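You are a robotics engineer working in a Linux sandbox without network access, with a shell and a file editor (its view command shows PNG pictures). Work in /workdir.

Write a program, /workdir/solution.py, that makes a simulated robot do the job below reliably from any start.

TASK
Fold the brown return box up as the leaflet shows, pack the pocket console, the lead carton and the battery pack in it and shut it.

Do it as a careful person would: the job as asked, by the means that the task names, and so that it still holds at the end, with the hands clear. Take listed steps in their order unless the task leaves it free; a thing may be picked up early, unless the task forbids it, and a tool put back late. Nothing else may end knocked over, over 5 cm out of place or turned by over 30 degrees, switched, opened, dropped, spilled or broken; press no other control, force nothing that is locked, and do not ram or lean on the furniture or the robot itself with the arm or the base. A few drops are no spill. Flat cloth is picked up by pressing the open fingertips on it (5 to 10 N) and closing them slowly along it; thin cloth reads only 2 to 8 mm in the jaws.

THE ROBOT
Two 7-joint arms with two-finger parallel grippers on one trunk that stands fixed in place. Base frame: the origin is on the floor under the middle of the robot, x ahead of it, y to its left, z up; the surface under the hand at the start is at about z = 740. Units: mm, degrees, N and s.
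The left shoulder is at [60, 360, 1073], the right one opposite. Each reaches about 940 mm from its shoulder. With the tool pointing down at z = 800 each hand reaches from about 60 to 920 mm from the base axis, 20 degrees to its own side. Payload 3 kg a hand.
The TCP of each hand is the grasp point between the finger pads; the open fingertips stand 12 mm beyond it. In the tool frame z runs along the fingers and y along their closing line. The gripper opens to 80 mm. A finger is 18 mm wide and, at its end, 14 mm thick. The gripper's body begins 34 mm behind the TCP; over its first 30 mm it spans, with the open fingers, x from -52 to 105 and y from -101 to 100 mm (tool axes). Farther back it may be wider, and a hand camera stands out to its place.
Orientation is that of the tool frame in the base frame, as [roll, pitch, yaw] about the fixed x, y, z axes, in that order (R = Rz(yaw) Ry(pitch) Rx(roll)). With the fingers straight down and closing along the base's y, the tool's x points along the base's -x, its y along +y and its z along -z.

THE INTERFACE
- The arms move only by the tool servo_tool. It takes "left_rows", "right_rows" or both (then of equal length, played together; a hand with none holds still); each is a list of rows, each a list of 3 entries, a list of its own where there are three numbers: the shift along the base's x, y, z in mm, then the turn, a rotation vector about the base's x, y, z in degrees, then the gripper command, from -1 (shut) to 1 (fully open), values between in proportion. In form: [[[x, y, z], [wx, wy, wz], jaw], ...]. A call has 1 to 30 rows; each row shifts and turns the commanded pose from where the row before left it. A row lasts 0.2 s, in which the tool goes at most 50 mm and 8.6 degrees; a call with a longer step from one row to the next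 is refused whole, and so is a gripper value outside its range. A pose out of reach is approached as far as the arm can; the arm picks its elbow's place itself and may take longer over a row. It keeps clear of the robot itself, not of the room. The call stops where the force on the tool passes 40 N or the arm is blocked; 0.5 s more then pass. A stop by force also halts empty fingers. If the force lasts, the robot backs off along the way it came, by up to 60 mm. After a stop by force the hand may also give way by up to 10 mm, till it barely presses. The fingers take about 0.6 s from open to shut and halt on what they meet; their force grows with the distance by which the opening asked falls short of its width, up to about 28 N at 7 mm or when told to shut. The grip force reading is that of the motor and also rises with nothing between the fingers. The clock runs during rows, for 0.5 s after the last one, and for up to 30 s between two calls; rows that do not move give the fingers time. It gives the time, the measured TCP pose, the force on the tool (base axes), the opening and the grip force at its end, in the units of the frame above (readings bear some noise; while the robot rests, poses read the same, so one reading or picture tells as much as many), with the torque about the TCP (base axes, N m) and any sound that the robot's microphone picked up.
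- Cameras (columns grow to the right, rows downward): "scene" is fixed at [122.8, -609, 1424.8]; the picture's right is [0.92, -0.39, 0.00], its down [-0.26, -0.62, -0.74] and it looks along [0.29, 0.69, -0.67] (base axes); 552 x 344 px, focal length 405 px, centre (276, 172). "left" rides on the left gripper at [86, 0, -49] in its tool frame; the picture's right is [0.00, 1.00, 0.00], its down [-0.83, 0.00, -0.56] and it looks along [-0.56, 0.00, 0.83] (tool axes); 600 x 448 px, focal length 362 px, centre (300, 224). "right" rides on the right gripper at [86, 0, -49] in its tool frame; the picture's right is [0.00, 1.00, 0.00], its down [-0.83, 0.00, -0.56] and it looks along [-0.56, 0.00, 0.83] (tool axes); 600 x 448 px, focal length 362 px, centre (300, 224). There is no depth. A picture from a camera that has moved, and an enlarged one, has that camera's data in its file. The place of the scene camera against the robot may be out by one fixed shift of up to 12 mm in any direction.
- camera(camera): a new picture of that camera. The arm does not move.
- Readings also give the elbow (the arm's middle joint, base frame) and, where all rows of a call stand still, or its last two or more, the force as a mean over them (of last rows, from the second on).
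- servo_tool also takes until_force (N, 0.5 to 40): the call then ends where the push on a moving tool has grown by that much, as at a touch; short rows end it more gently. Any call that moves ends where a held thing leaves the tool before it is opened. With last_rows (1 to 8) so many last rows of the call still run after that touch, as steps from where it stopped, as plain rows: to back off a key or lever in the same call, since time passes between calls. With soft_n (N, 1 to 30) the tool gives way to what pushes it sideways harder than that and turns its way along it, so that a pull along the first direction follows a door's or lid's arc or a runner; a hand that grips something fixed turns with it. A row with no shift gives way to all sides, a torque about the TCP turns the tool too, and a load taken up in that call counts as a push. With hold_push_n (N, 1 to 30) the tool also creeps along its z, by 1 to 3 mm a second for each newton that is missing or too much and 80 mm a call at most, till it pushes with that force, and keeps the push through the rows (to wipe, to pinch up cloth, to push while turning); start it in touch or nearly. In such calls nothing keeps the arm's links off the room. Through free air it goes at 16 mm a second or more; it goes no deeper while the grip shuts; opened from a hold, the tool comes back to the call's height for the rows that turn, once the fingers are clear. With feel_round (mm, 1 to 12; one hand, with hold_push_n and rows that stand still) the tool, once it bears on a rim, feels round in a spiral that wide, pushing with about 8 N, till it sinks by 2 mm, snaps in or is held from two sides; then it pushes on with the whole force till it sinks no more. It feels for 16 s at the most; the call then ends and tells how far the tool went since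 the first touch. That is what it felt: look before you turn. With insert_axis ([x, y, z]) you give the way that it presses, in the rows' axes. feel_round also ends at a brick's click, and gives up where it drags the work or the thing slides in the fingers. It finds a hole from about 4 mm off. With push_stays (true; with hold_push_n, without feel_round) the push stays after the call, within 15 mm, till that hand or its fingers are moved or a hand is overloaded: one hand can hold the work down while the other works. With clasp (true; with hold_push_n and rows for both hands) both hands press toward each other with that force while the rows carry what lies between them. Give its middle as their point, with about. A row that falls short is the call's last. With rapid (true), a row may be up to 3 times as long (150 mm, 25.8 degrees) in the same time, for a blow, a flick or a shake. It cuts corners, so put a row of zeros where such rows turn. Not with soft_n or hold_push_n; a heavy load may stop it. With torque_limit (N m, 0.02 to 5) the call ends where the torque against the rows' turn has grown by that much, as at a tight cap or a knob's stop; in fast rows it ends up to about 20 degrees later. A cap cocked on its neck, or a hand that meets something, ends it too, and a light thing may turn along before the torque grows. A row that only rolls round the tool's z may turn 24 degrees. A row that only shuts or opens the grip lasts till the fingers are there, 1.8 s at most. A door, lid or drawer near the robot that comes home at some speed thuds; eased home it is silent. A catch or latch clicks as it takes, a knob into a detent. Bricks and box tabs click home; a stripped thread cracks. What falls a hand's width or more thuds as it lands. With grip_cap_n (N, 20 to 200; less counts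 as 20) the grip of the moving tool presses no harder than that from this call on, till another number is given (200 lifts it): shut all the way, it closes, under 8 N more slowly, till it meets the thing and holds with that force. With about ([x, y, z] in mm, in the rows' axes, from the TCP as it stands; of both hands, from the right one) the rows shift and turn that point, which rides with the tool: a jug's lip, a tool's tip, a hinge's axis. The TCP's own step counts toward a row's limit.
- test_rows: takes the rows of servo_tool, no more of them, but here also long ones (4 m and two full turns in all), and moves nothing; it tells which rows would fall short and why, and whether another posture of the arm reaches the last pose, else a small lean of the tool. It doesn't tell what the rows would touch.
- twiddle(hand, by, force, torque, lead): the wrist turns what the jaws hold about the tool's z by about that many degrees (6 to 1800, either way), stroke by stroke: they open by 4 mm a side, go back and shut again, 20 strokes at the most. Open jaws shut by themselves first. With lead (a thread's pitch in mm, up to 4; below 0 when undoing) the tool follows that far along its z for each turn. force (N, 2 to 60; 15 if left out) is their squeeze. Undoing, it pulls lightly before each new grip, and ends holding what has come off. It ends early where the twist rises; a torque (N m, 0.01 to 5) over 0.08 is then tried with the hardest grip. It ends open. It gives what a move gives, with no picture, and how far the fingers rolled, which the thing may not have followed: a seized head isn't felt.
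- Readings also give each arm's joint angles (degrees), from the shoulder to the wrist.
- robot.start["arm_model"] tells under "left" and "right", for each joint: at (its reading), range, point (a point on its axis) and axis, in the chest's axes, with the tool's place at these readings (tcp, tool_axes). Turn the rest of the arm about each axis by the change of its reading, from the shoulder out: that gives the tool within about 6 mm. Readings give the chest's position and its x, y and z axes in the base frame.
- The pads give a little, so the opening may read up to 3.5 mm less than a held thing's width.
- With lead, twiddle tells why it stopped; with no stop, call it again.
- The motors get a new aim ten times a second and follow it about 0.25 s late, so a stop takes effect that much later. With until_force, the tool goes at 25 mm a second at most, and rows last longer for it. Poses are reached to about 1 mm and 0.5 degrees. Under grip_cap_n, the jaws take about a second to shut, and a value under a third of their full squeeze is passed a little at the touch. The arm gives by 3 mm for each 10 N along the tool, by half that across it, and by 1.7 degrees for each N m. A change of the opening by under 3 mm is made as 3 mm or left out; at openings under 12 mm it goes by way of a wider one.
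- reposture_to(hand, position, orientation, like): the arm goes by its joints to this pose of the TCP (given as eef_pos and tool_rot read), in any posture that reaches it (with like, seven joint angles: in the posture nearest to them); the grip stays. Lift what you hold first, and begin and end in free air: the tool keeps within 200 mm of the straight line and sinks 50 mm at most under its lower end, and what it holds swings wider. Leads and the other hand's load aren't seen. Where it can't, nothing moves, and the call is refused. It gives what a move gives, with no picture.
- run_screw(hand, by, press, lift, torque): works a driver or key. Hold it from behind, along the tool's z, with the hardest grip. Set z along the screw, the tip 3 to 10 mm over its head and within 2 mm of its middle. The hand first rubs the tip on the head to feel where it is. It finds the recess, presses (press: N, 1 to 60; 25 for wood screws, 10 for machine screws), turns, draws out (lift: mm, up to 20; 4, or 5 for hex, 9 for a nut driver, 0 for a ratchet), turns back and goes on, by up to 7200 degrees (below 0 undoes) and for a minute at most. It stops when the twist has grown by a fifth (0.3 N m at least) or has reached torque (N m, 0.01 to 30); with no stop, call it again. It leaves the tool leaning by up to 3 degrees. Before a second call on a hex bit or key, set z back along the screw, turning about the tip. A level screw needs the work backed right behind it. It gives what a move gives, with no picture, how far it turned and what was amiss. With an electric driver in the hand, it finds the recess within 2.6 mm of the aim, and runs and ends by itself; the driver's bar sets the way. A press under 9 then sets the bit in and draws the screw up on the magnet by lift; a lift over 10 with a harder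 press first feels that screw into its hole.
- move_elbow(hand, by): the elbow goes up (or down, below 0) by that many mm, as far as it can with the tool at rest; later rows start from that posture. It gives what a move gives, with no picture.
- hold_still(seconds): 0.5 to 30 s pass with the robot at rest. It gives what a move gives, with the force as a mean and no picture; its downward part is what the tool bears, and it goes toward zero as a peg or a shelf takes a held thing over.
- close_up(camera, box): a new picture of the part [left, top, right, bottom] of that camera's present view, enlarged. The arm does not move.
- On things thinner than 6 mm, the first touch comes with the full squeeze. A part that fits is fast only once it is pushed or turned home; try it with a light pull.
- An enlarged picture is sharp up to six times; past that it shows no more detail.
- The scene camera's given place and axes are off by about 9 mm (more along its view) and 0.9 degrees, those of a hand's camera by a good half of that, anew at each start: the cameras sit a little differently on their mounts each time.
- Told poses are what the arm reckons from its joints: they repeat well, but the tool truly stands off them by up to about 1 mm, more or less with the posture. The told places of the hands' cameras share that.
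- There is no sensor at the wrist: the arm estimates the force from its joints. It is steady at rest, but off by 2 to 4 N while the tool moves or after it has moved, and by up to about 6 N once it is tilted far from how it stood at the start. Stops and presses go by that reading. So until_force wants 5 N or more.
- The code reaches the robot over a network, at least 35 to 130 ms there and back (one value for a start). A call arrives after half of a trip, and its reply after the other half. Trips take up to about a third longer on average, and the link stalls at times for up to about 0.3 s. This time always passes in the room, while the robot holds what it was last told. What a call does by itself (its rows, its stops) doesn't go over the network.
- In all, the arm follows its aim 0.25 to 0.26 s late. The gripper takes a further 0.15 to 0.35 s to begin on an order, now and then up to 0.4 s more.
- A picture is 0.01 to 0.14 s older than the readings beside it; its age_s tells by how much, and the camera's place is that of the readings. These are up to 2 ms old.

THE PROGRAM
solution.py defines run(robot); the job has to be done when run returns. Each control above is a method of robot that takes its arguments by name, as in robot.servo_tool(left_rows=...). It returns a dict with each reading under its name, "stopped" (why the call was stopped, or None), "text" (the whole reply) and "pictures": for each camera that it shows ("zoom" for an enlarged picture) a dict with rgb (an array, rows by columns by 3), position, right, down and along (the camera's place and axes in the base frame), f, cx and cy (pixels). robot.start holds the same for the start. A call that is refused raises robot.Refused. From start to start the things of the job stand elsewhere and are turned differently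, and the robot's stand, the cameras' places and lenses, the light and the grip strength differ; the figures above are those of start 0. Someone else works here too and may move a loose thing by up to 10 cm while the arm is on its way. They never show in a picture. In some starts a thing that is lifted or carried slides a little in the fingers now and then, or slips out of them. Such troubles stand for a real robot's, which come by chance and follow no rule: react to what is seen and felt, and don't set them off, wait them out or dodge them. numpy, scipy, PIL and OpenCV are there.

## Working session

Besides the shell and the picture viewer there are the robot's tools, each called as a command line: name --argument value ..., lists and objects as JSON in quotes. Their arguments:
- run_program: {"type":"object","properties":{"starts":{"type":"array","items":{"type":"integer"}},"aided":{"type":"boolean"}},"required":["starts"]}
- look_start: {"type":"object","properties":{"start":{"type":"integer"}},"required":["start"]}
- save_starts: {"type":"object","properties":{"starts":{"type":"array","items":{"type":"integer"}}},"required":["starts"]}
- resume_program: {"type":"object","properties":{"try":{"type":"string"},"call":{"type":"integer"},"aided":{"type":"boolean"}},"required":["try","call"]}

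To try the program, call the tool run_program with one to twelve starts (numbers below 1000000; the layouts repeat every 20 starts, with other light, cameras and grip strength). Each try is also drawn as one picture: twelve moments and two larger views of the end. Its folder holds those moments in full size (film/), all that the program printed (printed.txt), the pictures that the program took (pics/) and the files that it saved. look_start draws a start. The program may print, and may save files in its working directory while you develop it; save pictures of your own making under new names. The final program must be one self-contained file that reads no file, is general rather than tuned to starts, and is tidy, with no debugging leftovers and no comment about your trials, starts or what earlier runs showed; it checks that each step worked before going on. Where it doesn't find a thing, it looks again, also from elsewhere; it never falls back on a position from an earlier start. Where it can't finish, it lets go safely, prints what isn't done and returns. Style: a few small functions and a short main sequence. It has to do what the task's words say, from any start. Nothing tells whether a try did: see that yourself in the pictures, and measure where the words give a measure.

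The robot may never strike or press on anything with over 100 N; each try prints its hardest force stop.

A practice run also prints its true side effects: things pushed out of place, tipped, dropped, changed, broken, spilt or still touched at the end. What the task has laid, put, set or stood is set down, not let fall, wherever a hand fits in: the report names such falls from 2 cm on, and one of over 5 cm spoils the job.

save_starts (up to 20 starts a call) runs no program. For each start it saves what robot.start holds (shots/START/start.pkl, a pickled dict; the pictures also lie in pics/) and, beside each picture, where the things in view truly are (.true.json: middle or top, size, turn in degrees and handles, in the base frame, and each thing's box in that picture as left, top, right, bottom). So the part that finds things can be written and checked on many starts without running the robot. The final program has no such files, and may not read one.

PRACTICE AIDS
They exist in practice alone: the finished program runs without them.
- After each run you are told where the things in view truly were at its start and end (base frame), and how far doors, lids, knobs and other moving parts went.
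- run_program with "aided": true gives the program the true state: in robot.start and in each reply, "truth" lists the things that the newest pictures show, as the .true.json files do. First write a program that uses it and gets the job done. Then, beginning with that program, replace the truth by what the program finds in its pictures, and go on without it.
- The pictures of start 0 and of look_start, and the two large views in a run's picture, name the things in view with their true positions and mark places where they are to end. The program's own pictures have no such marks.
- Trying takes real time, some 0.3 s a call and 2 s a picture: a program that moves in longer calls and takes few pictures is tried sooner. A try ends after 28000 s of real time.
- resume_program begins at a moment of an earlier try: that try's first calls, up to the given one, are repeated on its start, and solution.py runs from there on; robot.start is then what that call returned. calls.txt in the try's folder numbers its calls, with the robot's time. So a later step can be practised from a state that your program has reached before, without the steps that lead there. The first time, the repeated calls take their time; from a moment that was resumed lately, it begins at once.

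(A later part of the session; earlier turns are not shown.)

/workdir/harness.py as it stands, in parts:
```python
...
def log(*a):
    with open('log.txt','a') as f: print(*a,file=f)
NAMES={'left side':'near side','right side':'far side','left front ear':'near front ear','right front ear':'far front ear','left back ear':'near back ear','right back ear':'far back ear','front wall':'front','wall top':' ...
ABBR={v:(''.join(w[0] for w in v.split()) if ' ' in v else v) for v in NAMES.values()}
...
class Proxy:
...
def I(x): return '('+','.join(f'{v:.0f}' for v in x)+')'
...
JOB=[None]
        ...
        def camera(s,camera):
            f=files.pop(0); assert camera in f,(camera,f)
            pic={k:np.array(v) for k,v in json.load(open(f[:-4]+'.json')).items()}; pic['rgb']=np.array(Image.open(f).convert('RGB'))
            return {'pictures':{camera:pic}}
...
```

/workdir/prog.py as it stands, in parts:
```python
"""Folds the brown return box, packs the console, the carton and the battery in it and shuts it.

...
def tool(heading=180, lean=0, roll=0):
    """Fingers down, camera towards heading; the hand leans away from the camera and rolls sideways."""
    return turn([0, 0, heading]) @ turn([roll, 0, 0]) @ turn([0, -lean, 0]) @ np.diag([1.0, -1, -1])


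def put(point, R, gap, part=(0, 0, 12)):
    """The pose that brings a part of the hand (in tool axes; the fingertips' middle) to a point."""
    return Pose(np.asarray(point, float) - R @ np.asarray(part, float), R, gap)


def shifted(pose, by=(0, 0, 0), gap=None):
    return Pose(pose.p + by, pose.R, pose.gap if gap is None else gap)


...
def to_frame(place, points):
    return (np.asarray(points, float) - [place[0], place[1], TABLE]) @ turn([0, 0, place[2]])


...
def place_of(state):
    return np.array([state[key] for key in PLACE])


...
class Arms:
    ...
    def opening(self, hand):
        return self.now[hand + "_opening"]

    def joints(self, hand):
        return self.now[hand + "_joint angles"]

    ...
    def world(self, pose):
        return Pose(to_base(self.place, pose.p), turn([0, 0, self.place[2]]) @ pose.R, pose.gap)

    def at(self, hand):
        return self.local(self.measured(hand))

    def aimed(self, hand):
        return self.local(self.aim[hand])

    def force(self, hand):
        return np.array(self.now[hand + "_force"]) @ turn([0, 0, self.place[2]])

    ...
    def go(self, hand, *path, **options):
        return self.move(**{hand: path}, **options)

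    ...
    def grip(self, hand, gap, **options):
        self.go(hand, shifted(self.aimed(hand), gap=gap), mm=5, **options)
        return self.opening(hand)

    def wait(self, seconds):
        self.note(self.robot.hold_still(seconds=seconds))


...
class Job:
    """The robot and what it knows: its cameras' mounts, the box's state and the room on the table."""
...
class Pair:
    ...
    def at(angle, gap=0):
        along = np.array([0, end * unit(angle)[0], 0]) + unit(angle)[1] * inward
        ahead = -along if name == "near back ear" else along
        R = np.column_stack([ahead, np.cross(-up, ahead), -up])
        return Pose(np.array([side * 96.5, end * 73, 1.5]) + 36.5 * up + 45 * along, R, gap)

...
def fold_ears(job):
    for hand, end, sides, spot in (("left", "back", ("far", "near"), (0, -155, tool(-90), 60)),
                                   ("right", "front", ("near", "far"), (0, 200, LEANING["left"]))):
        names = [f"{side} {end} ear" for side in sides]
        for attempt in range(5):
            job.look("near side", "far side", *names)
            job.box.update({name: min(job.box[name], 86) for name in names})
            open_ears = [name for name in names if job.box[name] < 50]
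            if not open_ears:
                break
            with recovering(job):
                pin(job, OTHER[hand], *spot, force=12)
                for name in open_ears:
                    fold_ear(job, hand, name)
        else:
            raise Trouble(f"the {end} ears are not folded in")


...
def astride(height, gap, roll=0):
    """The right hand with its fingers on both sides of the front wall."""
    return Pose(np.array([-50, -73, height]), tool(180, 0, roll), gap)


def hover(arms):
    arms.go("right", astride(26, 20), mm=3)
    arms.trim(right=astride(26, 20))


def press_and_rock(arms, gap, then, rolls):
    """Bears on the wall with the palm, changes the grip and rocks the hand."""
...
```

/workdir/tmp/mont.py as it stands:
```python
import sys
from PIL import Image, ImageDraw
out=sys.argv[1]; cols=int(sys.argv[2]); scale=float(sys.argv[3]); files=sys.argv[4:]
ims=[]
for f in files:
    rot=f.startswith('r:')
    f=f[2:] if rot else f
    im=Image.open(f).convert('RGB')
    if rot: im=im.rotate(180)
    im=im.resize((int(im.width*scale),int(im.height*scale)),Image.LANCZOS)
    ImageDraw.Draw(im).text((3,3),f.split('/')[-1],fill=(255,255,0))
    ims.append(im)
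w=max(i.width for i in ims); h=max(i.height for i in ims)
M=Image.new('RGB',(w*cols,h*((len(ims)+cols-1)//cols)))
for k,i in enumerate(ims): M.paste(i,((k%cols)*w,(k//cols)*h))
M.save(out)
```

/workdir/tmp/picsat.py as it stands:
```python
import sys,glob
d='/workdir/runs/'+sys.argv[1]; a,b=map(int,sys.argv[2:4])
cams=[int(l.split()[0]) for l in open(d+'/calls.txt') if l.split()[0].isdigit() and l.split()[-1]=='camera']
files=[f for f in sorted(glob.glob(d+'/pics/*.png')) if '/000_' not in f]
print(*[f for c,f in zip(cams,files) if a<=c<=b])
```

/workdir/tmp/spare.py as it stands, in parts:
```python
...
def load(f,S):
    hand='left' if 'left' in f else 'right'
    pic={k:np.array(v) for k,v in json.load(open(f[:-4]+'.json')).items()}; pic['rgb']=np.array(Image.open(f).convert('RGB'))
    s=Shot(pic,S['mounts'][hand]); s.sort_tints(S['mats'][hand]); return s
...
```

View /workdir/tmp/m.png

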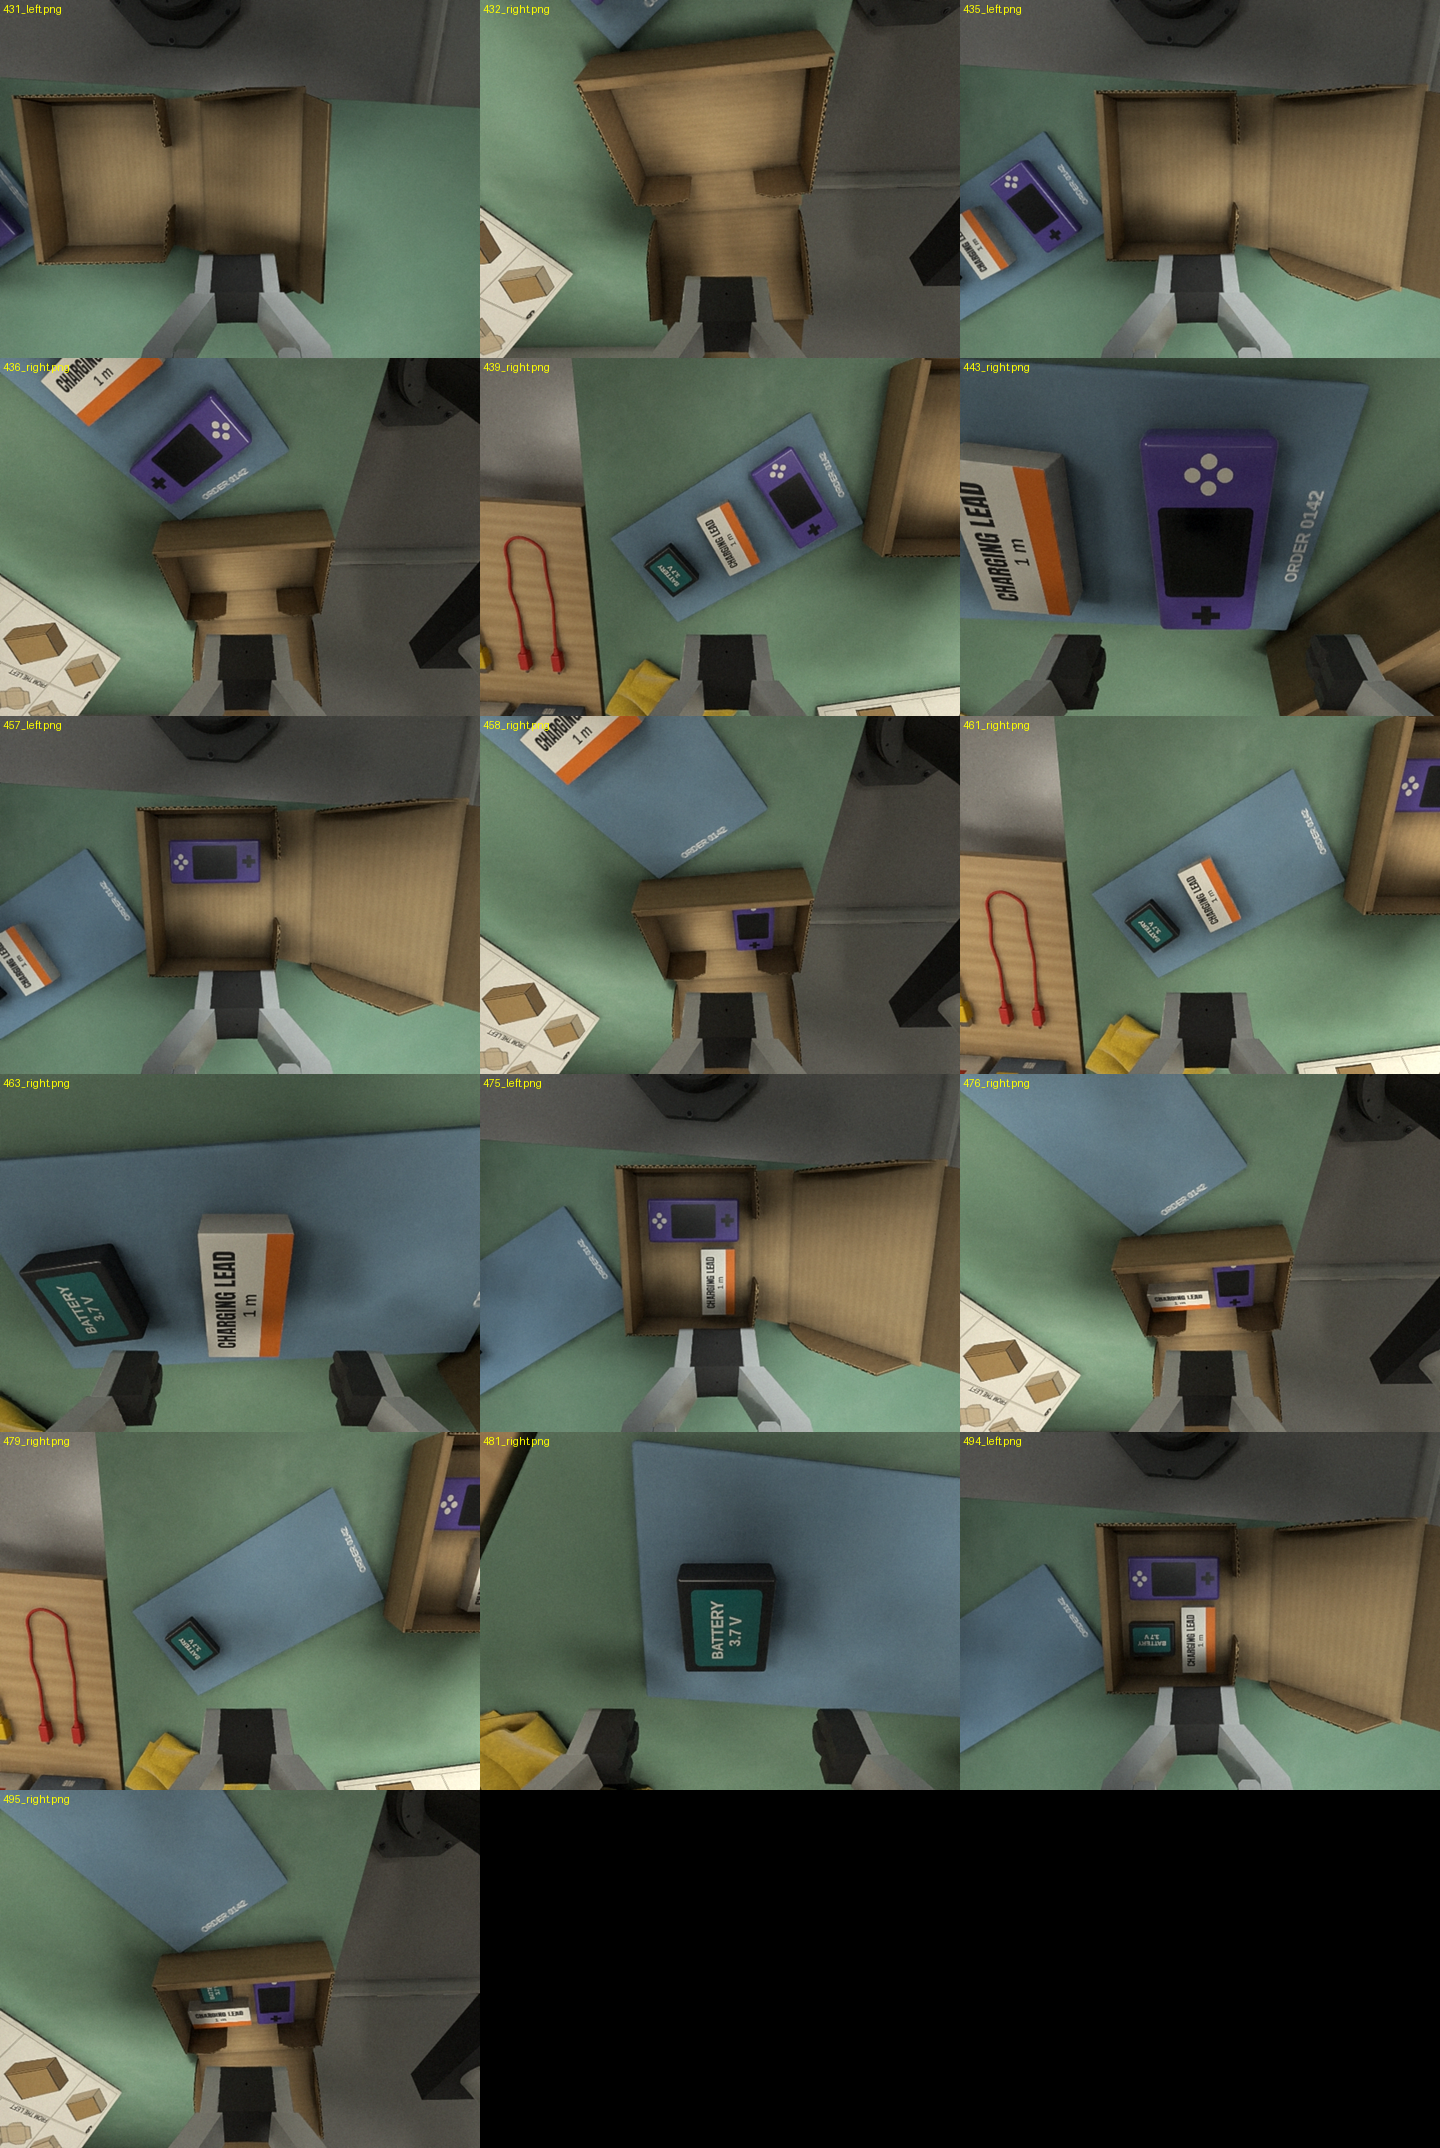

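```bash
cd /workdir && cat runs/130_start72/log.txt | head -24 | cut -c1-160; python3 tmp/mont.py tmp/m.png 4 0.65 $(python3 tmp/picsat.py 130_start72 186 297); grep -h -A1 "^== 4" runs/130_*/log.txt runs/118_*/log.txt | grep -v "^==\|^--" | cut -c1-80
```

```text
== 0 find the box from call 0
#21 (490,133,21) 
== 1 make room for the tray from call 21
#31 (504,244,-1) 
#39 (499,252,-4) 
#48 
== 2 fold the sides up from call 48
#69 ns=31
#93 ns=17 fs=35
#110 fs=91
#128 ns=87
== 3 fold the ears in from call 128
#132 
#152 
#156 
#175 
== 4 fold the front wall from call 175
#191 ns=84 top=30(22) inner=3(12)
PRINT Looking again: the front wall is not doubled over
#226 fs=86(92) fbe=76(81) front=50 top=56(63) inner=40(32)
 #240 r:JOLT44 <seat_tabs:908/hover:894>
PRINT Looking again: a move was stopped: stopped in row 1 (right hand): the force on the tool pa
#252 ns=78(88) fs=82(92) top=48(56) inner=50(42)
 #264 r:left-tool <>
 #179 r:JOLT40 <pry_strip:857/catch_edge:714>
#195 top=32(19)
#181 ns=85 top=31(19) inner=3(14)
#178 ns=85 top=31(17)
#171 ns=84(88) top=31(21) inner=3(14)
#192 ns=84 top=30(20)
#171 ns=85 top=31(15)
#175 ns=84 top=32(20)
#191 ns=84 top=30(22) inner=3(12)
#180 top=31(20)
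#179 top=32(20)
#182 top=30(22) inner=3(11)
#172 top=30(16)
#173 top=30(18)
#183 top=30(19)
#190 top=30(9)
#163 top=30(15) inner=4(18)
#171 top=32(17)
#185 top=30(25)
#166 top=31(19) inner=2(13)
```

View /workdir/tmp/m.png

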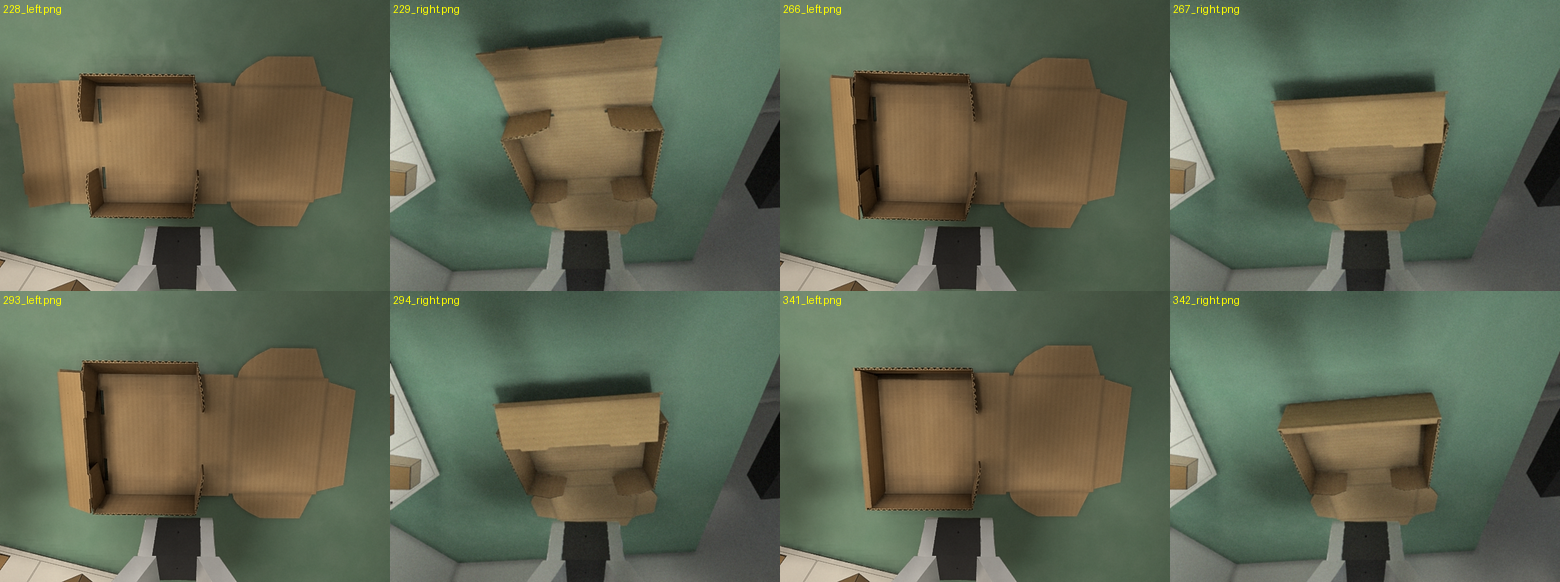

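```bash
cd /workdir && python3 - <<'E'
import json
for l in open('runs/130_start72/joints.txt'):
    r=json.loads(l)
    if 191<=r[0]<=296: print(r[0],r[2],end=' | ')
E
echo; cat runs/119_start72/log.txt | cut -c1-150 | head -30; grep -l "not doubled" runs/1[01]*/log.txt runs/1[01]*/printed.txt; sed -n '903,918p' prog.py; head -3 runs/130_start72/calls.txt
```

```text
192 <pin:681/give_way:270> | 193 <pin:681> | 194 <pin:682> | 195 <pin:682> | 196 <roll_strip:873> | 197 <roll_strip:873> | 198 <roll_strip:874/touch_down:702> | 199 <roll_strip:874/touch_down:703> | 200 <roll_strip:875> | 201 <roll_strip:875> | 202 <roll_strip:878> | 203 <roll_strip:879> | 204 <roll_strip:880/wait:312> | 205 <roll_strip:883> | 206 <roll_strip:884> | 207 <> | 208 <seat_tabs:908/hover:893> | 209 <seat_tabs:908/hover:894> | 210 <seat_tabs:911> | 211 <seat_tabs:912> | 212 <seat_tabs:911> | 213 <seat_tabs:912> | 214 <seat_tabs:911> | 215 <seat_tabs:912> | 216 <let_go:1260> | 217 <let_go:1261/rise:295> | 218 <let_go:1266> | 219 <let_go:1260> | 220 <let_go:1261/rise:295> | 221 <let_go:1266> | 222 <look:534> | 223 <look:534> | 224 <look:534> | 227 <pin:681/give_way:270> | 228 <pin:681> | 229 <pin:682> | 230 <roll_strip:870> | 231 <roll_strip:871> | 232 <roll_strip:878> | 233 <roll_strip:879> | 234 <roll_strip:880/wait:312> | 235 <roll_strip:882/lift_elbow:278> | 236 <roll_strip:883> | 237 <roll_strip:884> | 238 <> | 239 <seat_tabs:908/hover:893> | 240 <seat_tabs:908/hover:894> | 241 <let_go:1260> | 242 <let_go:1261/rise:295> | 243 <let_go:1263/untwist:286> | 244 <let_go:1266> | 245 <let_go:1260> | 246 <let_go:1261/rise:295> | 247 <let_go:1266> | 248 <look:534> | 249 <look:534> | 250 <look:534> | 253 <pin:681/give_way:270> | 254 <pin:681> | 255 <pin:682> | 256 <roll_strip:870> | 257 <roll_strip:871>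 | 258 <roll_strip:878> | 259 <roll_strip:879> | 260 <roll_strip:880/wait:312> | 261 <roll_strip:882/lift_elbow:278> | 262 <roll_strip:883> | 263 <roll_strip:884> | 264 <> | 265 <> | 266 <seat_tabs:908/hover:893> | 267 <seat_tabs:908/hover:894> | 268 <seat_tabs:911> | 269 <seat_tabs:912> | 270 <seat_tabs:911> | 271 <seat_tabs:911> | 272 <seat_tabs:915/press_and_rock:899> | 273 <seat_tabs:915/press_and_rock:899> | 274 <seat_tabs:915/press_and_rock:899> | 275 <seat_tabs:915/press_and_rock:900> | 276 <seat_tabs:915/press_and_rock:901> | 277 <seat_tabs:915/press_and_rock:901> | 278 <seat_tabs:915/press_and_rock:902> | 279 <seat_tabs:915/press_and_rock:903/hover:893> | 280 <seat_tabs:915/press_and_rock:903/hover:894> | 281 <seat_tabs:918/press_and_rock:899> | 282 <seat_tabs:918/press_and_rock:899> | 283 <seat_tabs:918/press_and_rock:899> | 284 <seat_tabs:918/press_and_rock:899> | 285 <seat_tabs:918/press_and_rock:900> | 286 <seat_tabs:918/press_and_rock:901> | 287 <seat_tabs:918/press_and_rock:901> | 288 <seat_tabs:918/press_and_rock:902> | 289 <seat_tabs:918/press_and_rock:903/hover:893> | 290 <seat_tabs:919> | 291 <look:534> | 292 <look:534> | 293 <look:534> | 294 <look:534/untwist:286> | 
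== 3 fold the ears in from call 127
#132 (496,255,-4) ns=87 fs=90
   J (12,-1,-7,125,-0,81,1) (40,13,7,120,8,38,-39)
#140 fold_ear:808 l:(107,117,38) F(-0,0,0) o80 r:(1,-154,15) F(-3,-5,16) o60  (1,1)
#142 fold_ear:809 l:(108,117,38) F(0,1,-2) o3 r:(1,-154,15) F(-3,-5,16) o60 fbe=-14 (1,1)
#144 fold_ear:812 l:(72,38,39) F(-1,5,2) o3 r:(1,-154,15) F(-2,-5,17) o60 fbe=145 (1,1)
#146 fold_ear:813 l:(72,38,39) F(-1,5,1) o3 r:(1,-154,15) F(-2,-5,16) o60  (1,1)
#148 fold_ear:814 l:(53,77,38) F(3,0,1) o3 r:(1,-154,15) F(-3,-5,17) o60 fbe=86 (1,1)
#150 fold_ear:815 l:(52,76,38) F(4,-2,-0) o24 r:(1,-154,15) F(-2,-4,16) o60 fbe=84 (1,1)
#152 fold_ear:808 l:(-94,118,38) F(3,1,-1) o80 r:(1,-154,15) F(-3,-4,16) o60  (1,1)
#154 fold_ear:809 l:(-94,118,39) F(1,1,-2) o3 r:(1,-154,15) F(-2,-5,16) o60 nbe=4 (1,1)
#156 fold_ear:812 l:(-73,38,40) F(2,8,0) o3 r:(1,-154,15) F(-2,-4,16) o60 nbe=145 (1,1)
#158 fold_ear:813 l:(-73,38,40) F(2,6,0) o3 r:(1,-154,15) F(-2,-5,16) o60  (1,1)
#160 fold_ear:814 l:(-54,77,40) F(-1,0,-0) o3 r:(1,-154,15) F(-2,-4,16) o60 nbe=87 (-0,1)
#162 fold_ear:815 l:(-53,76,40) F(1,-2,2) o24 r:(1,-154,15) F(-2,-4,16) o60 nbe=84 (-0,1)
#166 
   J (2,-2,3,125,0,81,0) (41,13,6,121,8,38,-39)
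#170 
   J (2,-2,3,125,0,81,1) (41,13,6,120,8,38,-39)
#174 fold_ear:808 l:(0,198,18) F(-2,-5,20) o70 r:(-95,-118,38) F(0,-0,0) o80  (-0,0)
#176 fold_ear:809 l:(0,198,18) F(-2,-5,20) o70 r:(-95,-118,39) F(0,3,1) o3 nfe=4 (-0,0)
#178 fold_ear:812 l:(0,198,18) F(-2,-5,20) o70 r:(-72,-37,40) F(1,-3,3) o3 nfe=145 (-0,0)
#180 fold_ear:813 l:(0,198,18) F(-2,-5,20) o70 r:(-72,-37,40) F(1,-2,2) o3  (-0,0)
#182 fold_ear:814 l:(1,199,18) F(-1,-5,19) o70 r:(-53,-76,40) F(2,-0,1) o3 nfe=86 (-0,0)
#184 fold_ear:815 l:(1,199,18) F(-2,-5,20) o70 r:(-53,-76,40) F(1,2,0) o24  (-0,0)
#186 fold_ear:808 l:(1,199,18) F(-2,-5,20) o70 r:(108,-116,38) F(2,0,1) o80  (-0,0)
#188 fold_ear:809 l:(1,199,18) F(-2,-5,20) o70 r:(108,-116,38) F(2,3,2) o3 ffe=-17 (-0,0)
#190 fold_ear:812 l:(1,199,18) F(-2,-5,21) o70 r:(71,-37,37) F(2,-6,2) o3 fs=92 ffe=145 (-0,0)
#192 fold_ear:813 l:(1,199,18) F(-1,-5,20) o70 r:(70,-37,37) F(2,-5,2) o3  (-0,0)
#194 fold_ear:814 l:(1,199,18) F(-1,-4,20) o70 r:(52,-76,37) F(2,0,1) o3 ffe=86 (1,0)
runs/115_start66/printed.txt
    hover(arms)


def seat_tabs(arms):
    """Closes the doubled wall lightly, works its tabs into their slots till they click and presses them home."""
    hover(arms)
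    for gap in (7, 6, 7.5, 5):
        for height in (32, 35, 38):
            if arms.grip("right", gap) > 12:  # the tabs have caught on the floor
                arms.go("right", astride(height, gap), mm=1.5)
        if not 6 < arms.opening("right") < 14:
            raise Trouble("the front wall is not doubled over")
        press_and_rock(arms, gap, 0, (13, -2))
        if arms.heard.count("click") >= 2:
            break
    press_and_rock(arms, 20, 20, (6, -4))
1 1.6 s servo_tool
2 3.4 s servo_tool
3 3.5 s camera
```

```bash
cd /workdir && cat > solution.py <<'E'
import sys; sys.path.insert(0,'/workdir/tmp')
from xp import *
import prog
def state(job,tag):
    P=job.robot; P.seen=set()
    for c in ('scene','left','right'): P.camera(camera=c)
    a=job.arms; b=P.T['brown return box']
    log(tag,'r',a.at('right').p,I(a.force('right')),a.opening('right'),' '.join(f"{ABBR[v]}={P.T['brown return box '+k]['now']:.1f}" for k,v in NAMES.items() if 'brown return box '+k in P.seen and v not in('back','lid','flap','near wing','far wing')),to_frame(a.place,b['centre']),round(b['yaw']-a.place[2],1),b['tilt'])
def run(robot):
    saved=pickle.load(open('/workdir/runs/130_start72/job4.pkl','rb')); P=Proxy(robot,203); saved.pop('n'); saved.pop('aim'); P.start={**saved.pop('start'),**P.start}
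    job=Job(P); job.__dict__.update(saved); JOB[0]=job; arms=job.arms; arms.wait(.5); arms.place=place_of(job.box)
    P.camera(camera='scene'); b=P.T['brown return box']; log('place',arms.place,b['centre'],b['yaw'])
    arms.aim['right']=arms.aim['right']._replace(gap=26); arms.aim['left']=arms.aim['left']._replace(gap=28)
    def pad(v, z, roll, gap): return put((-50, v, z), tool(180, 0, -roll), gap, (0, -gap / 2, 12))
    state(job,'start')
    for p in (pad(-78, 30, 24, 36), pad(-78, 28, 8, 34), pad(-78, 20, 0, 34),pad(-78, 20, 0, 22)):
        arms.go('right',p,mm=4,deg=3); state(job,'pad')
    arms.go("left", shifted(arms.aimed("left"), (0, 0, 14)), mm=5); state(job,'left up')
    hover(arms); state(job,'hover')
    for height in (32, 35, 38):
        arms.grip("right", 7); state(job,'grip')
        if arms.opening('right')>12: arms.go("right", astride(height, 7), mm=1.5); state(job,'up')
E
```

```text
(no output)
```

resume_program --try "130_start72" --call 204 --aided true

```text
start 72: the program ran to its end; ended at 450 s after 54 calls; force stops 0; side effects: parcel front is still touched; parcel inner is still touched; parcel left back ear is still touched; picture: runs/131_start72/film.png
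truly, at the start (base frame, mm): brown return box middle [489.0, 133.0, 741.0], turned 21.0 degrees; pocket console middle [513.0, -263.0, 757.0], turned 64.0 degrees; brown return box inside top [489.0, 135.0, 743.0], turned 21.0 degrees; lead carton middle [435.0, -219.0, 758.0], turned 57.0 degrees; battery pack middle [361.0, -177.0, 756.0], turned 67.0 degrees; brown return box right side middle [603.0, 177.0, 741.0], turned to 0.0 degrees (shut 90.0, open 0.0); brown return box right back ear middle [567.0, 272.0, 741.0], turned to 0.0 degrees (shut 90.0, open 0.0); brown return box back wall middle [453.0, 229.0, 741.0], turned to -0.0 degrees (shut 90.0, open 0.0); brown return box right front ear middle [640.0, 81.0, 741.0], turned to -0.0 degrees (shut 90.0, open 0.0); brown return box front wall middle [526.0, 38.0, 741.0], turned to -0.0 degrees (shut 90.0, open 0.0); order board middle [444.0, -224.0, 744.0], turned 61.0 degrees; brown return box right lid wing middle [521.0, 362.0, 741.0], turned to 0.0 degrees (shut 90.0, open 0.0); brown return box lid middle [418.0, 320.0, 741.0], turned to 0.0 degrees (shut 90.0, open 0.0); brown return box wall top middle [536.0, 11.0, 741.0], turned to -0.0 degrees (shut 90.0, open 0.0); box leaflet middle [798.0, 67.0, 873.0], turned -110.0 degrees; yellow cloth middle [749.0, -313.0, 766.0], its own corners [[750.0, -331.0, 741.0], [741.0, -208.0, 741.0], [727.0, -393.0, 755.0], [770.0, -427.0, 741.0]], 20% lying open
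truly, at the end (base frame, mm): brown return box middle [502.0, 249.0, 744.0], turned -3.0 degrees; pocket console middle [513.0, -263.0, 757.0], turned 64.0 degrees; brown return box inside top [502.0, 251.0, 745.0], turned -3.0 degrees; lead carton middle [435.0, -219.0, 758.0], turned 57.0 degrees; brown return box left front ear middle [430.0, 180.0, 772.0], turned to 89.6 degrees (shut 90.0, open 0.0); brown return box back wall middle [507.0, 351.0, 741.0], turned to 1.7 degrees (shut 90.0, open 0.0); brown return box inner wall middle [498.0, 184.0, 774.0], turned to 97.9 degrees (shut 90.0, open 0.0); brown return box front wall middle [498.0, 173.0, 772.0], turned to 89.7 degrees (shut 90.0, open 0.0); brown return box wall top middle [498.0, 177.0, 798.0], turned to 73.1 degrees (shut 90.0, open 0.0); brown return box left back ear middle [437.0, 331.0, 768.0], turned to 80.9 degrees (shut 90.0, open 0.0); brown return box right back ear middle [574.0, 324.0, 767.0], turned to 81.4 degrees (shut 90.0, open 0.0); brown return box left side middle [405.0, 255.0, 769.0], turned to 88.7 degrees (shut 90.0, open 0.0); brown return box right side middle [598.0, 245.0, 769.0], turned to 89.9 degrees (shut 90.0, open 0.0); brown return box lid middle [512.0, 448.0, 742.0], turned to -0.0 degrees (shut 90.0, open 0.0); brown return box left lid wing middle [401.0, 457.0, 742.0], turned to 0.1 degrees (shut 90.0, open 0.0); brown return box lid flap middle [517.0, 541.0, 742.0], turned to 0.1 degrees (shut 90.0, open 0.0)
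truly, parts that move: brown return box right side turns from 90 (shut) to 0 (open) degrees: 0 at the start, 0 to 154.4 on the way, 89.9 at the end; brown return box right back ear turns from 90 (shut) to 0 (open) degrees: 0 at the start, -55.3 to 144.3 on the way, 81.4 at the end; brown return box back wall turns from 90 (shut) to 0 (open) degrees: -0 at the start, -1.8 to 1.7 on the way, 1.7 at the end; brown return box right front ear turns from 90 (shut) to 0 (open) degrees: -0 at the start, -57.6 to 144.9 on the way, 89.5 at the end; brown return box front wall turns from 90 (shut) to 0 (open) degrees: -0 at the start, -0.1 to 89.9 on the way, 89.7 at the end; brown return box right lid wing turns from 90 (shut) to 0 (open) degrees: 0 at the start, 0 to 0.3 on the way, 0.3 at the end; brown return box lid turns from 90 (shut) to 0 (open) degrees: 0 at the start, -0.3 to 1.3 on the way, -0 at the end; brown return box wall top turns from 90 (shut) to 0 (open) degrees: -0 at the start, -0.1 to 95.7 on the way, 73.1 at the end
```

```bash
cd /workdir && ./l 260 30; d=$(ls -d runs/* | tail -1); ls $d/pics | tail -48 | tr '\n' ' '
```

```text
/workdir/runs/131_start72
place [497.6 255.4  -3.5] [502.0, 258.0, 741.0] -3.0
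start r [-48.6 -73.1  48.2] (-1,3,10) 26.6 ns=89.4 fs=89.6 nfe=89.7 ffe=89.5 nbe=83.4 fbe=83.5 front=87.6 top=94.3 inner=25.1 [4.2 2.9 1. ] 0.5 0
pad r [-50.4 -66.6  45.8] (-0,1,5) 37.1 ns=89.5 fs=89.6 nfe=89.4 nbe=83.2 fbe=83.4 front=87.2 top=94.2 inner=22.9 [4.2 2.9 1. ] 0.5 0
pad r [-50.4 -61.9  40.8] (1,3,3) 34.9 ns=89.6 fs=89.7 nfe=89.7 nbe=83.1 fbe=83.3 front=88.0 top=95.0 inner=37.8 [4.2 2.9 1. ] 0.5 0
pad r [-50.8 -61.1  29.7] (0,2,3) 34.6 ns=89.7 fs=89.8 nfe=89.9 nbe=83.1 fbe=83.3 front=88.5 top=95.5 inner=52.3 [4.2 2.9 1. ] 0.5 0
pad r [-51.5 -65.7  28.9] (0,8,2) 23.4 ns=89.8 fs=89.9 nfe=89.9 nbe=82.4 fbe=82.8 front=88.8 top=95.7 inner=64.2 [4.2 2.9 1. ] 0.5 0
left up r [-51.3 -68.2  28.5] (-0,-0,4) 24.0 ns=89.8 fs=89.8 nfe=89.7 nbe=80.5 fbe=82.3 front=88.8 top=95.7 inner=64.2 [2.4 0.8 4. ] 1.5 2
hover r [-50.7 -71.6  27.9] (-2,5,14) 23.0 ns=89.9 fs=89.9 nfe=89.5 nbe=79.3 fbe=81.4 front=88.8 top=95.5 inner=64.6 [ 3.6 -3.2  1. ] 0.5 0
grip r [-50.2 -72.8  27.6] (-4,0,15) 22.4 ns=89.7 fs=89.9 nfe=89.6 nbe=79.3 fbe=81.4 front=89.2 top=91.6 inner=69.4 [ 3.7 -4.2  1. ] 0.5 0
up r [-50.2 -75.2  27.8] (-0,2,5) 21.4 ns=89.1 fs=89.9 nfe=89.6 nbe=79.1 fbe=81.4 front=89.1 top=88.8 inner=73.6 [ 3.8 -6.2  1. ] 0.5 0
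grip r [-50.2 -75.2  27.8] (-0,2,5) 21.4 ns=89.1 fs=89.9 nfe=89.6 nbe=79.1 fbe=81.4 front=89.3 top=87.9 inner=74.7 [ 3.8 -6.2  1. ] 0.5 0
up r [-49.6 -76.4  29.2] (-1,-0,1) 19.2 ns=88.9 fs=89.9 nfe=89.6 nbe=79.1 fbe=81.4 front=89.8 top=81.0 inner=84.2 [ 4.8 -7.1  2. ] 0.5 1
grip r [-49.6 -76.4  29.2] (-1,-0,2) 18.9 ns=88.9 fs=89.9 nfe=89.6 nbe=79.1 fbe=81.4 front=89.9 top=80.5 inner=84.9 [ 4.8 -7.1  2. ] 0.5 1
up r [-50.5 -76.7  31.5] (-3,-1,1) 17.3 ns=88.7 fs=89.9 nfe=89.6 nbe=80.9 fbe=81.4 front=89.6 top=73.4 inner=97.4 [ 4.8 -6.1  4. ] 0.5 2
267_scene.json 267_scene.png 268_left.json 268_left.png 269_right.json 269_right.png 272_scene.json 272_scene.png 273_left.json 273_left.png 274_right.json 274_right.png 276_scene.json 276_scene.png 277_left.json 277_left.png 278_right.json 278_right.png 280_scene.json 280_scene.png 281_left.json 281_left.png 282_right.json 282_right.png 284_scene.json 284_scene.png 285_left.json 285_left.png 286_right.json 286_right.png 288_scene.json 288_scene.png 289_left.json 289_left.png 290_right.json 290_right.png 292_scene.json 292_scene.png 293_left.json 293_left.png 294_right.json 294_right.png 296_scene.json 296_scene.png 297_left.json 297_left.png 298_right.json 298_right.png 
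```

```bash
cd /workdir && d=runs/131_start72/pics; python3 tmp/mont.py tmp/m.png 3 0.85 $(ls $d/*_right.png | tail -13 | awk 'NR==1||NR==3||NR==5||NR==7||NR==10||NR==13')
```

```text
(no output)
```

View /workdir/tmp/m.png

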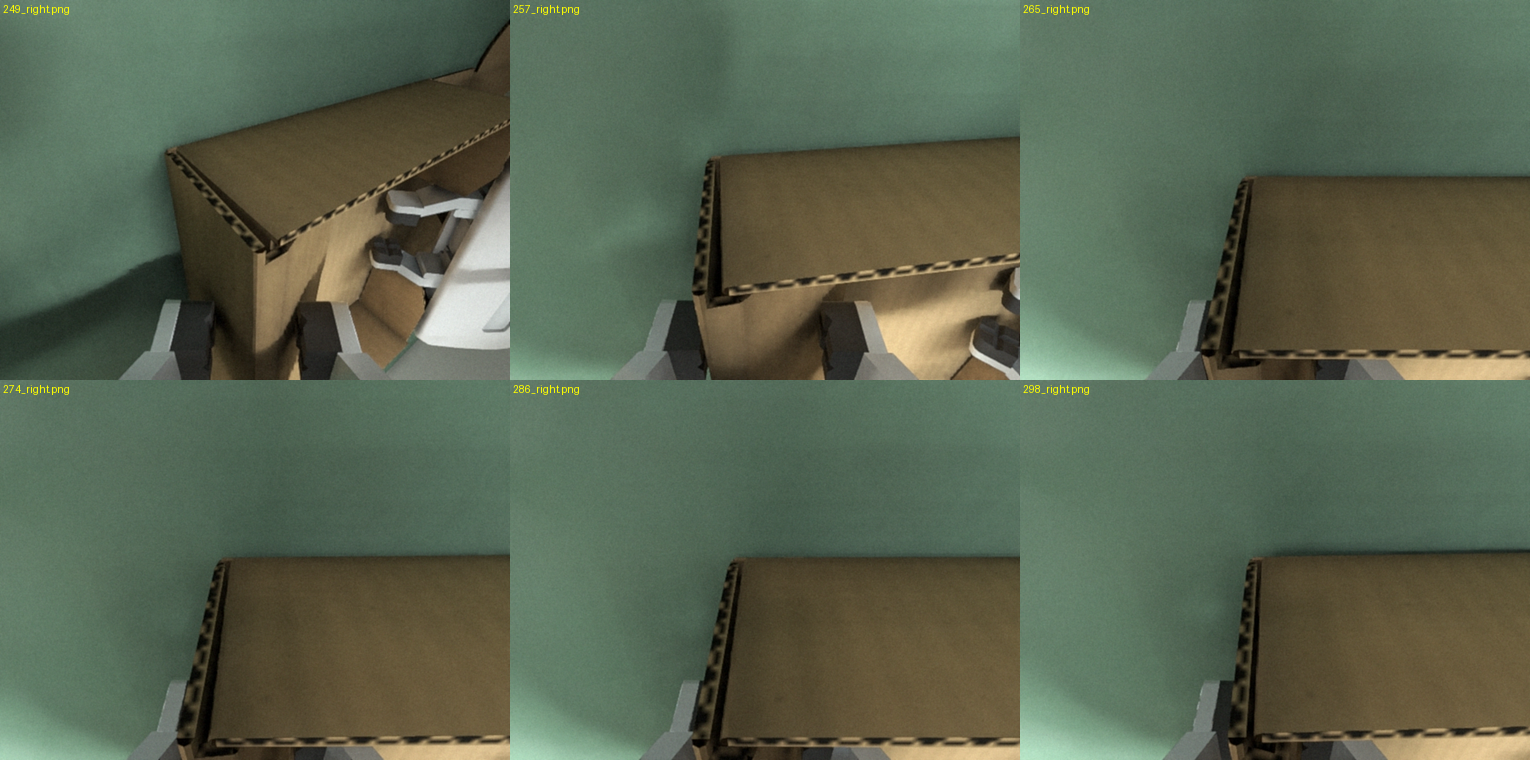

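```bash
cd /workdir && cat > tmp/x72.py <<'E'
import sys; sys.path.insert(0,'/workdir/tmp')
from xp import *
import prog
def state(job,tag):
    P=job.robot; P.seen=set()
    for c in ('scene','right'): P.camera(camera=c)
    a=job.arms; b=P.T['brown return box']
    log(tag,'r',I(a.at('right').p),I(a.force('right')),'L',I(a.force('left')),a.opening('right'),' '.join(f"{ABBR[v]}={P.T['brown return box '+k]['now']:.0f}" for k,v in NAMES.items() if 'brown return box '+k in P.seen and v in('front','top','inner','near side','far side')),I(to_frame(a.place,b['centre'])),round(b['yaw']-a.place[2],1),b['tilt'],a.heard)
def setup(robot):
    saved=pickle.load(open('/workdir/runs/130_start72/job4.pkl','rb')); P=Proxy(robot,203); saved.pop('n'); saved.pop('aim'); P.start={**saved.pop('start'),**P.start}
    job=Job(P); job.__dict__.update(saved); JOB[0]=job; arms=job.arms; arms.wait(.5)
    P.camera(camera='scene'); b=P.T['brown return box']; arms.place=np.array([*b['centre'][:2],b['yaw']])
    def pad(v, z, roll, gap): return put((-50, v, z), tool(180, 0, -roll), gap, (0, -gap / 2, 12))
    arms.aim['right']=arms.world(pad(-79,27,35,26)); arms.aim['left']=arms.aim['left']._replace(gap=28)
    state(job,'start')
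    arms.go("right", pad(-78, 30, 24, 36), pad(-78, 28, 8, 34), pad(-78, 20, 0, 34), mm=4, deg=3)
    arms.go("right", pad(-78, 20, 0, 22), mm=3); state(job,'pad')
    arms.go("left", shifted(arms.aimed("left"), (0, 0, 14)), mm=5)
    hover(arms); state(job,'hover')
    return job,arms
E
cat > solution.py <<'E'
import sys; sys.path.insert(0,'/workdir/tmp')
from x72 import *
def run(robot):
    job,arms=setup(robot)
    for height,roll in ((32,0),(35,-6),(38,-12),(41,-18)):
        arms.grip("right", 7); state(job,'grip')
        if arms.opening('right')>12: arms.go("right", astride(height, 7,roll), mm=1.5,deg=2); state(job,f'up{height}')
    press_and_rock(arms, 7, 0, (13, -2)); state(job,'rocked')
E
```

```text
(no output)
```

resume_program --try "130_start72" --call 204 --aided true

```text
start 72: the program ran to its end; ended at 472 s after 47 calls; force stops 0; side effects: none; picture: runs/132_start72/film.png
truly, at the start (base frame, mm): brown return box middle [489.0, 133.0, 741.0], turned 21.0 degrees; pocket console middle [513.0, -263.0, 757.0], turned 64.0 degrees; brown return box inside top [489.0, 135.0, 743.0], turned 21.0 degrees; lead carton middle [435.0, -219.0, 758.0], turned 57.0 degrees; battery pack middle [361.0, -177.0, 756.0], turned 67.0 degrees; brown return box right side middle [603.0, 177.0, 741.0], turned to 0.0 degrees (shut 90.0, open 0.0); brown return box right back ear middle [567.0, 272.0, 741.0], turned to 0.0 degrees (shut 90.0, open 0.0); brown return box back wall middle [453.0, 229.0, 741.0], turned to -0.0 degrees (shut 90.0, open 0.0); brown return box right front ear middle [640.0, 81.0, 741.0], turned to -0.0 degrees (shut 90.0, open 0.0); brown return box front wall middle [526.0, 38.0, 741.0], turned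 to -0.0 degrees (shut 90.0, open 0.0); order board middle [444.0, -224.0, 744.0], turned 61.0 degrees; brown return box right lid wing middle [521.0, 362.0, 741.0], turned to 0.0 degrees (shut 90.0, open 0.0); brown return box lid middle [418.0, 320.0, 741.0], turned to 0.0 degrees (shut 90.0, open 0.0); brown return box wall top middle [536.0, 11.0, 741.0], turned to -0.0 degrees (shut 90.0, open 0.0); box leaflet middle [798.0, 67.0, 873.0], turned -110.0 degrees; yellow cloth middle [749.0, -313.0, 766.0], its own corners [[750.0, -331.0, 741.0], [741.0, -208.0, 741.0], [727.0, -393.0, 755.0], [770.0, -427.0, 741.0]], 20% lying open
truly, at the end (base frame, mm): brown return box middle [504.0, 258.0, 742.0], turned -3.0 degrees; pocket console middle [513.0, -263.0, 757.0], turned 64.0 degrees; brown return box inside top [504.0, 259.0, 743.0], turned -3.0 degrees; lead carton middle [435.0, -219.0, 758.0], turned 57.0 degrees; brown return box left front ear middle [433.0, 188.0, 767.0], turned to 89.6 degrees (shut 90.0, open 0.0); brown return box back wall middle [510.0, 360.0, 742.0], turned to -0.1 degrees (shut 90.0, open 0.0); brown return box inner wall middle [500.0, 188.0, 768.0], turned to 90.5 degrees (shut 90.0, open 0.0); brown return box front wall middle [500.0, 181.0, 767.0], turned to 89.4 degrees (shut 90.0, open 0.0); brown return box wall top middle [500.0, 184.0, 793.0], turned to 88.7 degrees (shut 90.0, open 0.0); brown return box left back ear middle [440.0, 338.0, 767.0], turned to 84.3 degrees (shut 90.0, open 0.0); brown return box right back ear middle [577.0, 331.0, 767.0], turned to 82.9 degrees (shut 90.0, open 0.0); brown return box left side middle [408.0, 263.0, 767.0], turned to 89.2 degrees (shut 90.0, open 0.0); brown return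 box right side middle [601.0, 252.0, 767.0], turned to 89.9 degrees (shut 90.0, open 0.0); brown return box lid middle [516.0, 457.0, 742.0], turned to 0.1 degrees (shut 90.0, open 0.0); brown return box left lid wing middle [405.0, 466.0, 742.0], turned to 0.1 degrees (shut 90.0, open 0.0); brown return box lid flap middle [521.0, 549.0, 742.0], turned to -0.0 degrees (shut 90.0, open 0.0)
truly, parts that move: brown return box right side turns from 90 (shut) to 0 (open) degrees: 0 at the start, 0 to 90 on the way, 89.9 at the end; brown return box right back ear turns from 90 (shut) to 0 (open) degrees: 0 at the start, 0 to 85.6 on the way, 82.9 at the end; brown return box back wall turns from 90 (shut) to 0 (open) degrees: -0 at the start, -1.6 to 0.2 on the way, -0.1 at the end; brown return box right front ear turns from 90 (shut) to 0 (open) degrees: -0 at the start, -0 to -0 on the way, -0 at the end; brown return box front wall turns from 90 (shut) to 0 (open) degrees: -0 at the start, -0 to 90.5 on the way, 89.4 at the end; brown return box right lid wing turns from 90 (shut) to 0 (open) degrees: 0 at the start, 0 to 0.3 on the way, 0.3 at the end; brown return box lid turns from 90 (shut) to 0 (open) degrees: 0 at the start, -0.6 to 0.1 on the way, 0.1 at the end; brown return box wall top turns from 90 (shut) to 0 (open) degrees: -0 at the start, -0 to 96.5 on the way, 88.7 at the end
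```

```bash
cd /workdir && ./l 200 30
```

```text
/workdir/runs/132_start72
start r (-53,-76,48) (-1,3,10) L (6,-0,19) 26.6 ns=89 fs=90 front=88 top=94 inner=25 (0,0,1) 0.0 0 
 #209 r:left-tool <>
pad r (-50,-66,34) (-4,-3,3) L (2,-1,0) 21.4 ns=90 fs=90 front=89 top=96 inner=63 (2,2,1) 1.0 0 
hover r (-49,-72,28) (2,1,11) L (2,-3,-3) 22.7 ns=90 fs=90 front=89 top=95 inner=65 (4,-4,1) 0.0 0 
grip r (-49,-72,28) (-0,1,12) L (2,-3,-3) 22.1 ns=90 fs=90 front=89 top=93 inner=68 (4,-5,1) 0.0 0 
up32 r (-50,-74,28) (0,1,3) L (2,-3,-3) 21.8 ns=90 fs=90 front=89 top=90 inner=72 (3,-6,2) 0.0 0 
grip r (-50,-74,29) (0,0,3) L (2,-3,-3) 21.4 ns=90 fs=90 front=90 top=89 inner=72 (3,-6,2) 0.0 0 
up35 r (-51,-75,30) (-1,1,0) L (2,-3,-3) 17.6 ns=89 fs=90 front=89 top=82 inner=85 (3,-5,2) 0.0 0 
grip r (-51,-75,30) (-1,1,0) L (2,-3,-3) 17.3 ns=89 fs=90 front=89 top=82 inner=85 (3,-5,2) 0.0 0 
up38 r (-51,-76,33) (-0,-2,2) L (3,-4,-3) 15.0 ns=89 fs=90 front=89 top=76 inner=94 (2,-2,8) 0.0 2 
grip r (-51,-76,33) (-0,-2,2) L (3,-4,-3) 15.0 ns=89 fs=90 front=89 top=76 inner=94 (2,-2,8) 0.0 2 
up41 r (-51,-76,36) (-1,1,-2) L (5,-2,-0) 15.7 ns=89 fs=90 front=89 top=74 inner=96 (2,0,12) 0.0 3 
rocked r (-51,-73,26) (1,-0,0) L (1,-3,-1) 20.5 ns=89 fs=90 front=89 top=89 inner=90 (2,0,2) 0.0 0 click, click
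```

```bash
cd /workdir && cat > solution.py <<'E'
import sys; sys.path.insert(0,'/workdir/tmp')
from x72 import *
def run(robot):
    job,arms=setup(robot)
    for gap in (7,6):
        for height in (32,35,38):
            arms.grip("right", gap)
            if arms.opening('right')>12: arms.go("right", astride(height, gap), mm=1.5,deg=2); state(job,f'up{height}')
        press_and_rock(arms, gap, 0, (13, -2)); state(job,'rocked')
        if arms.heard.count('click')>1: break
E
```

```text
(no output)
```

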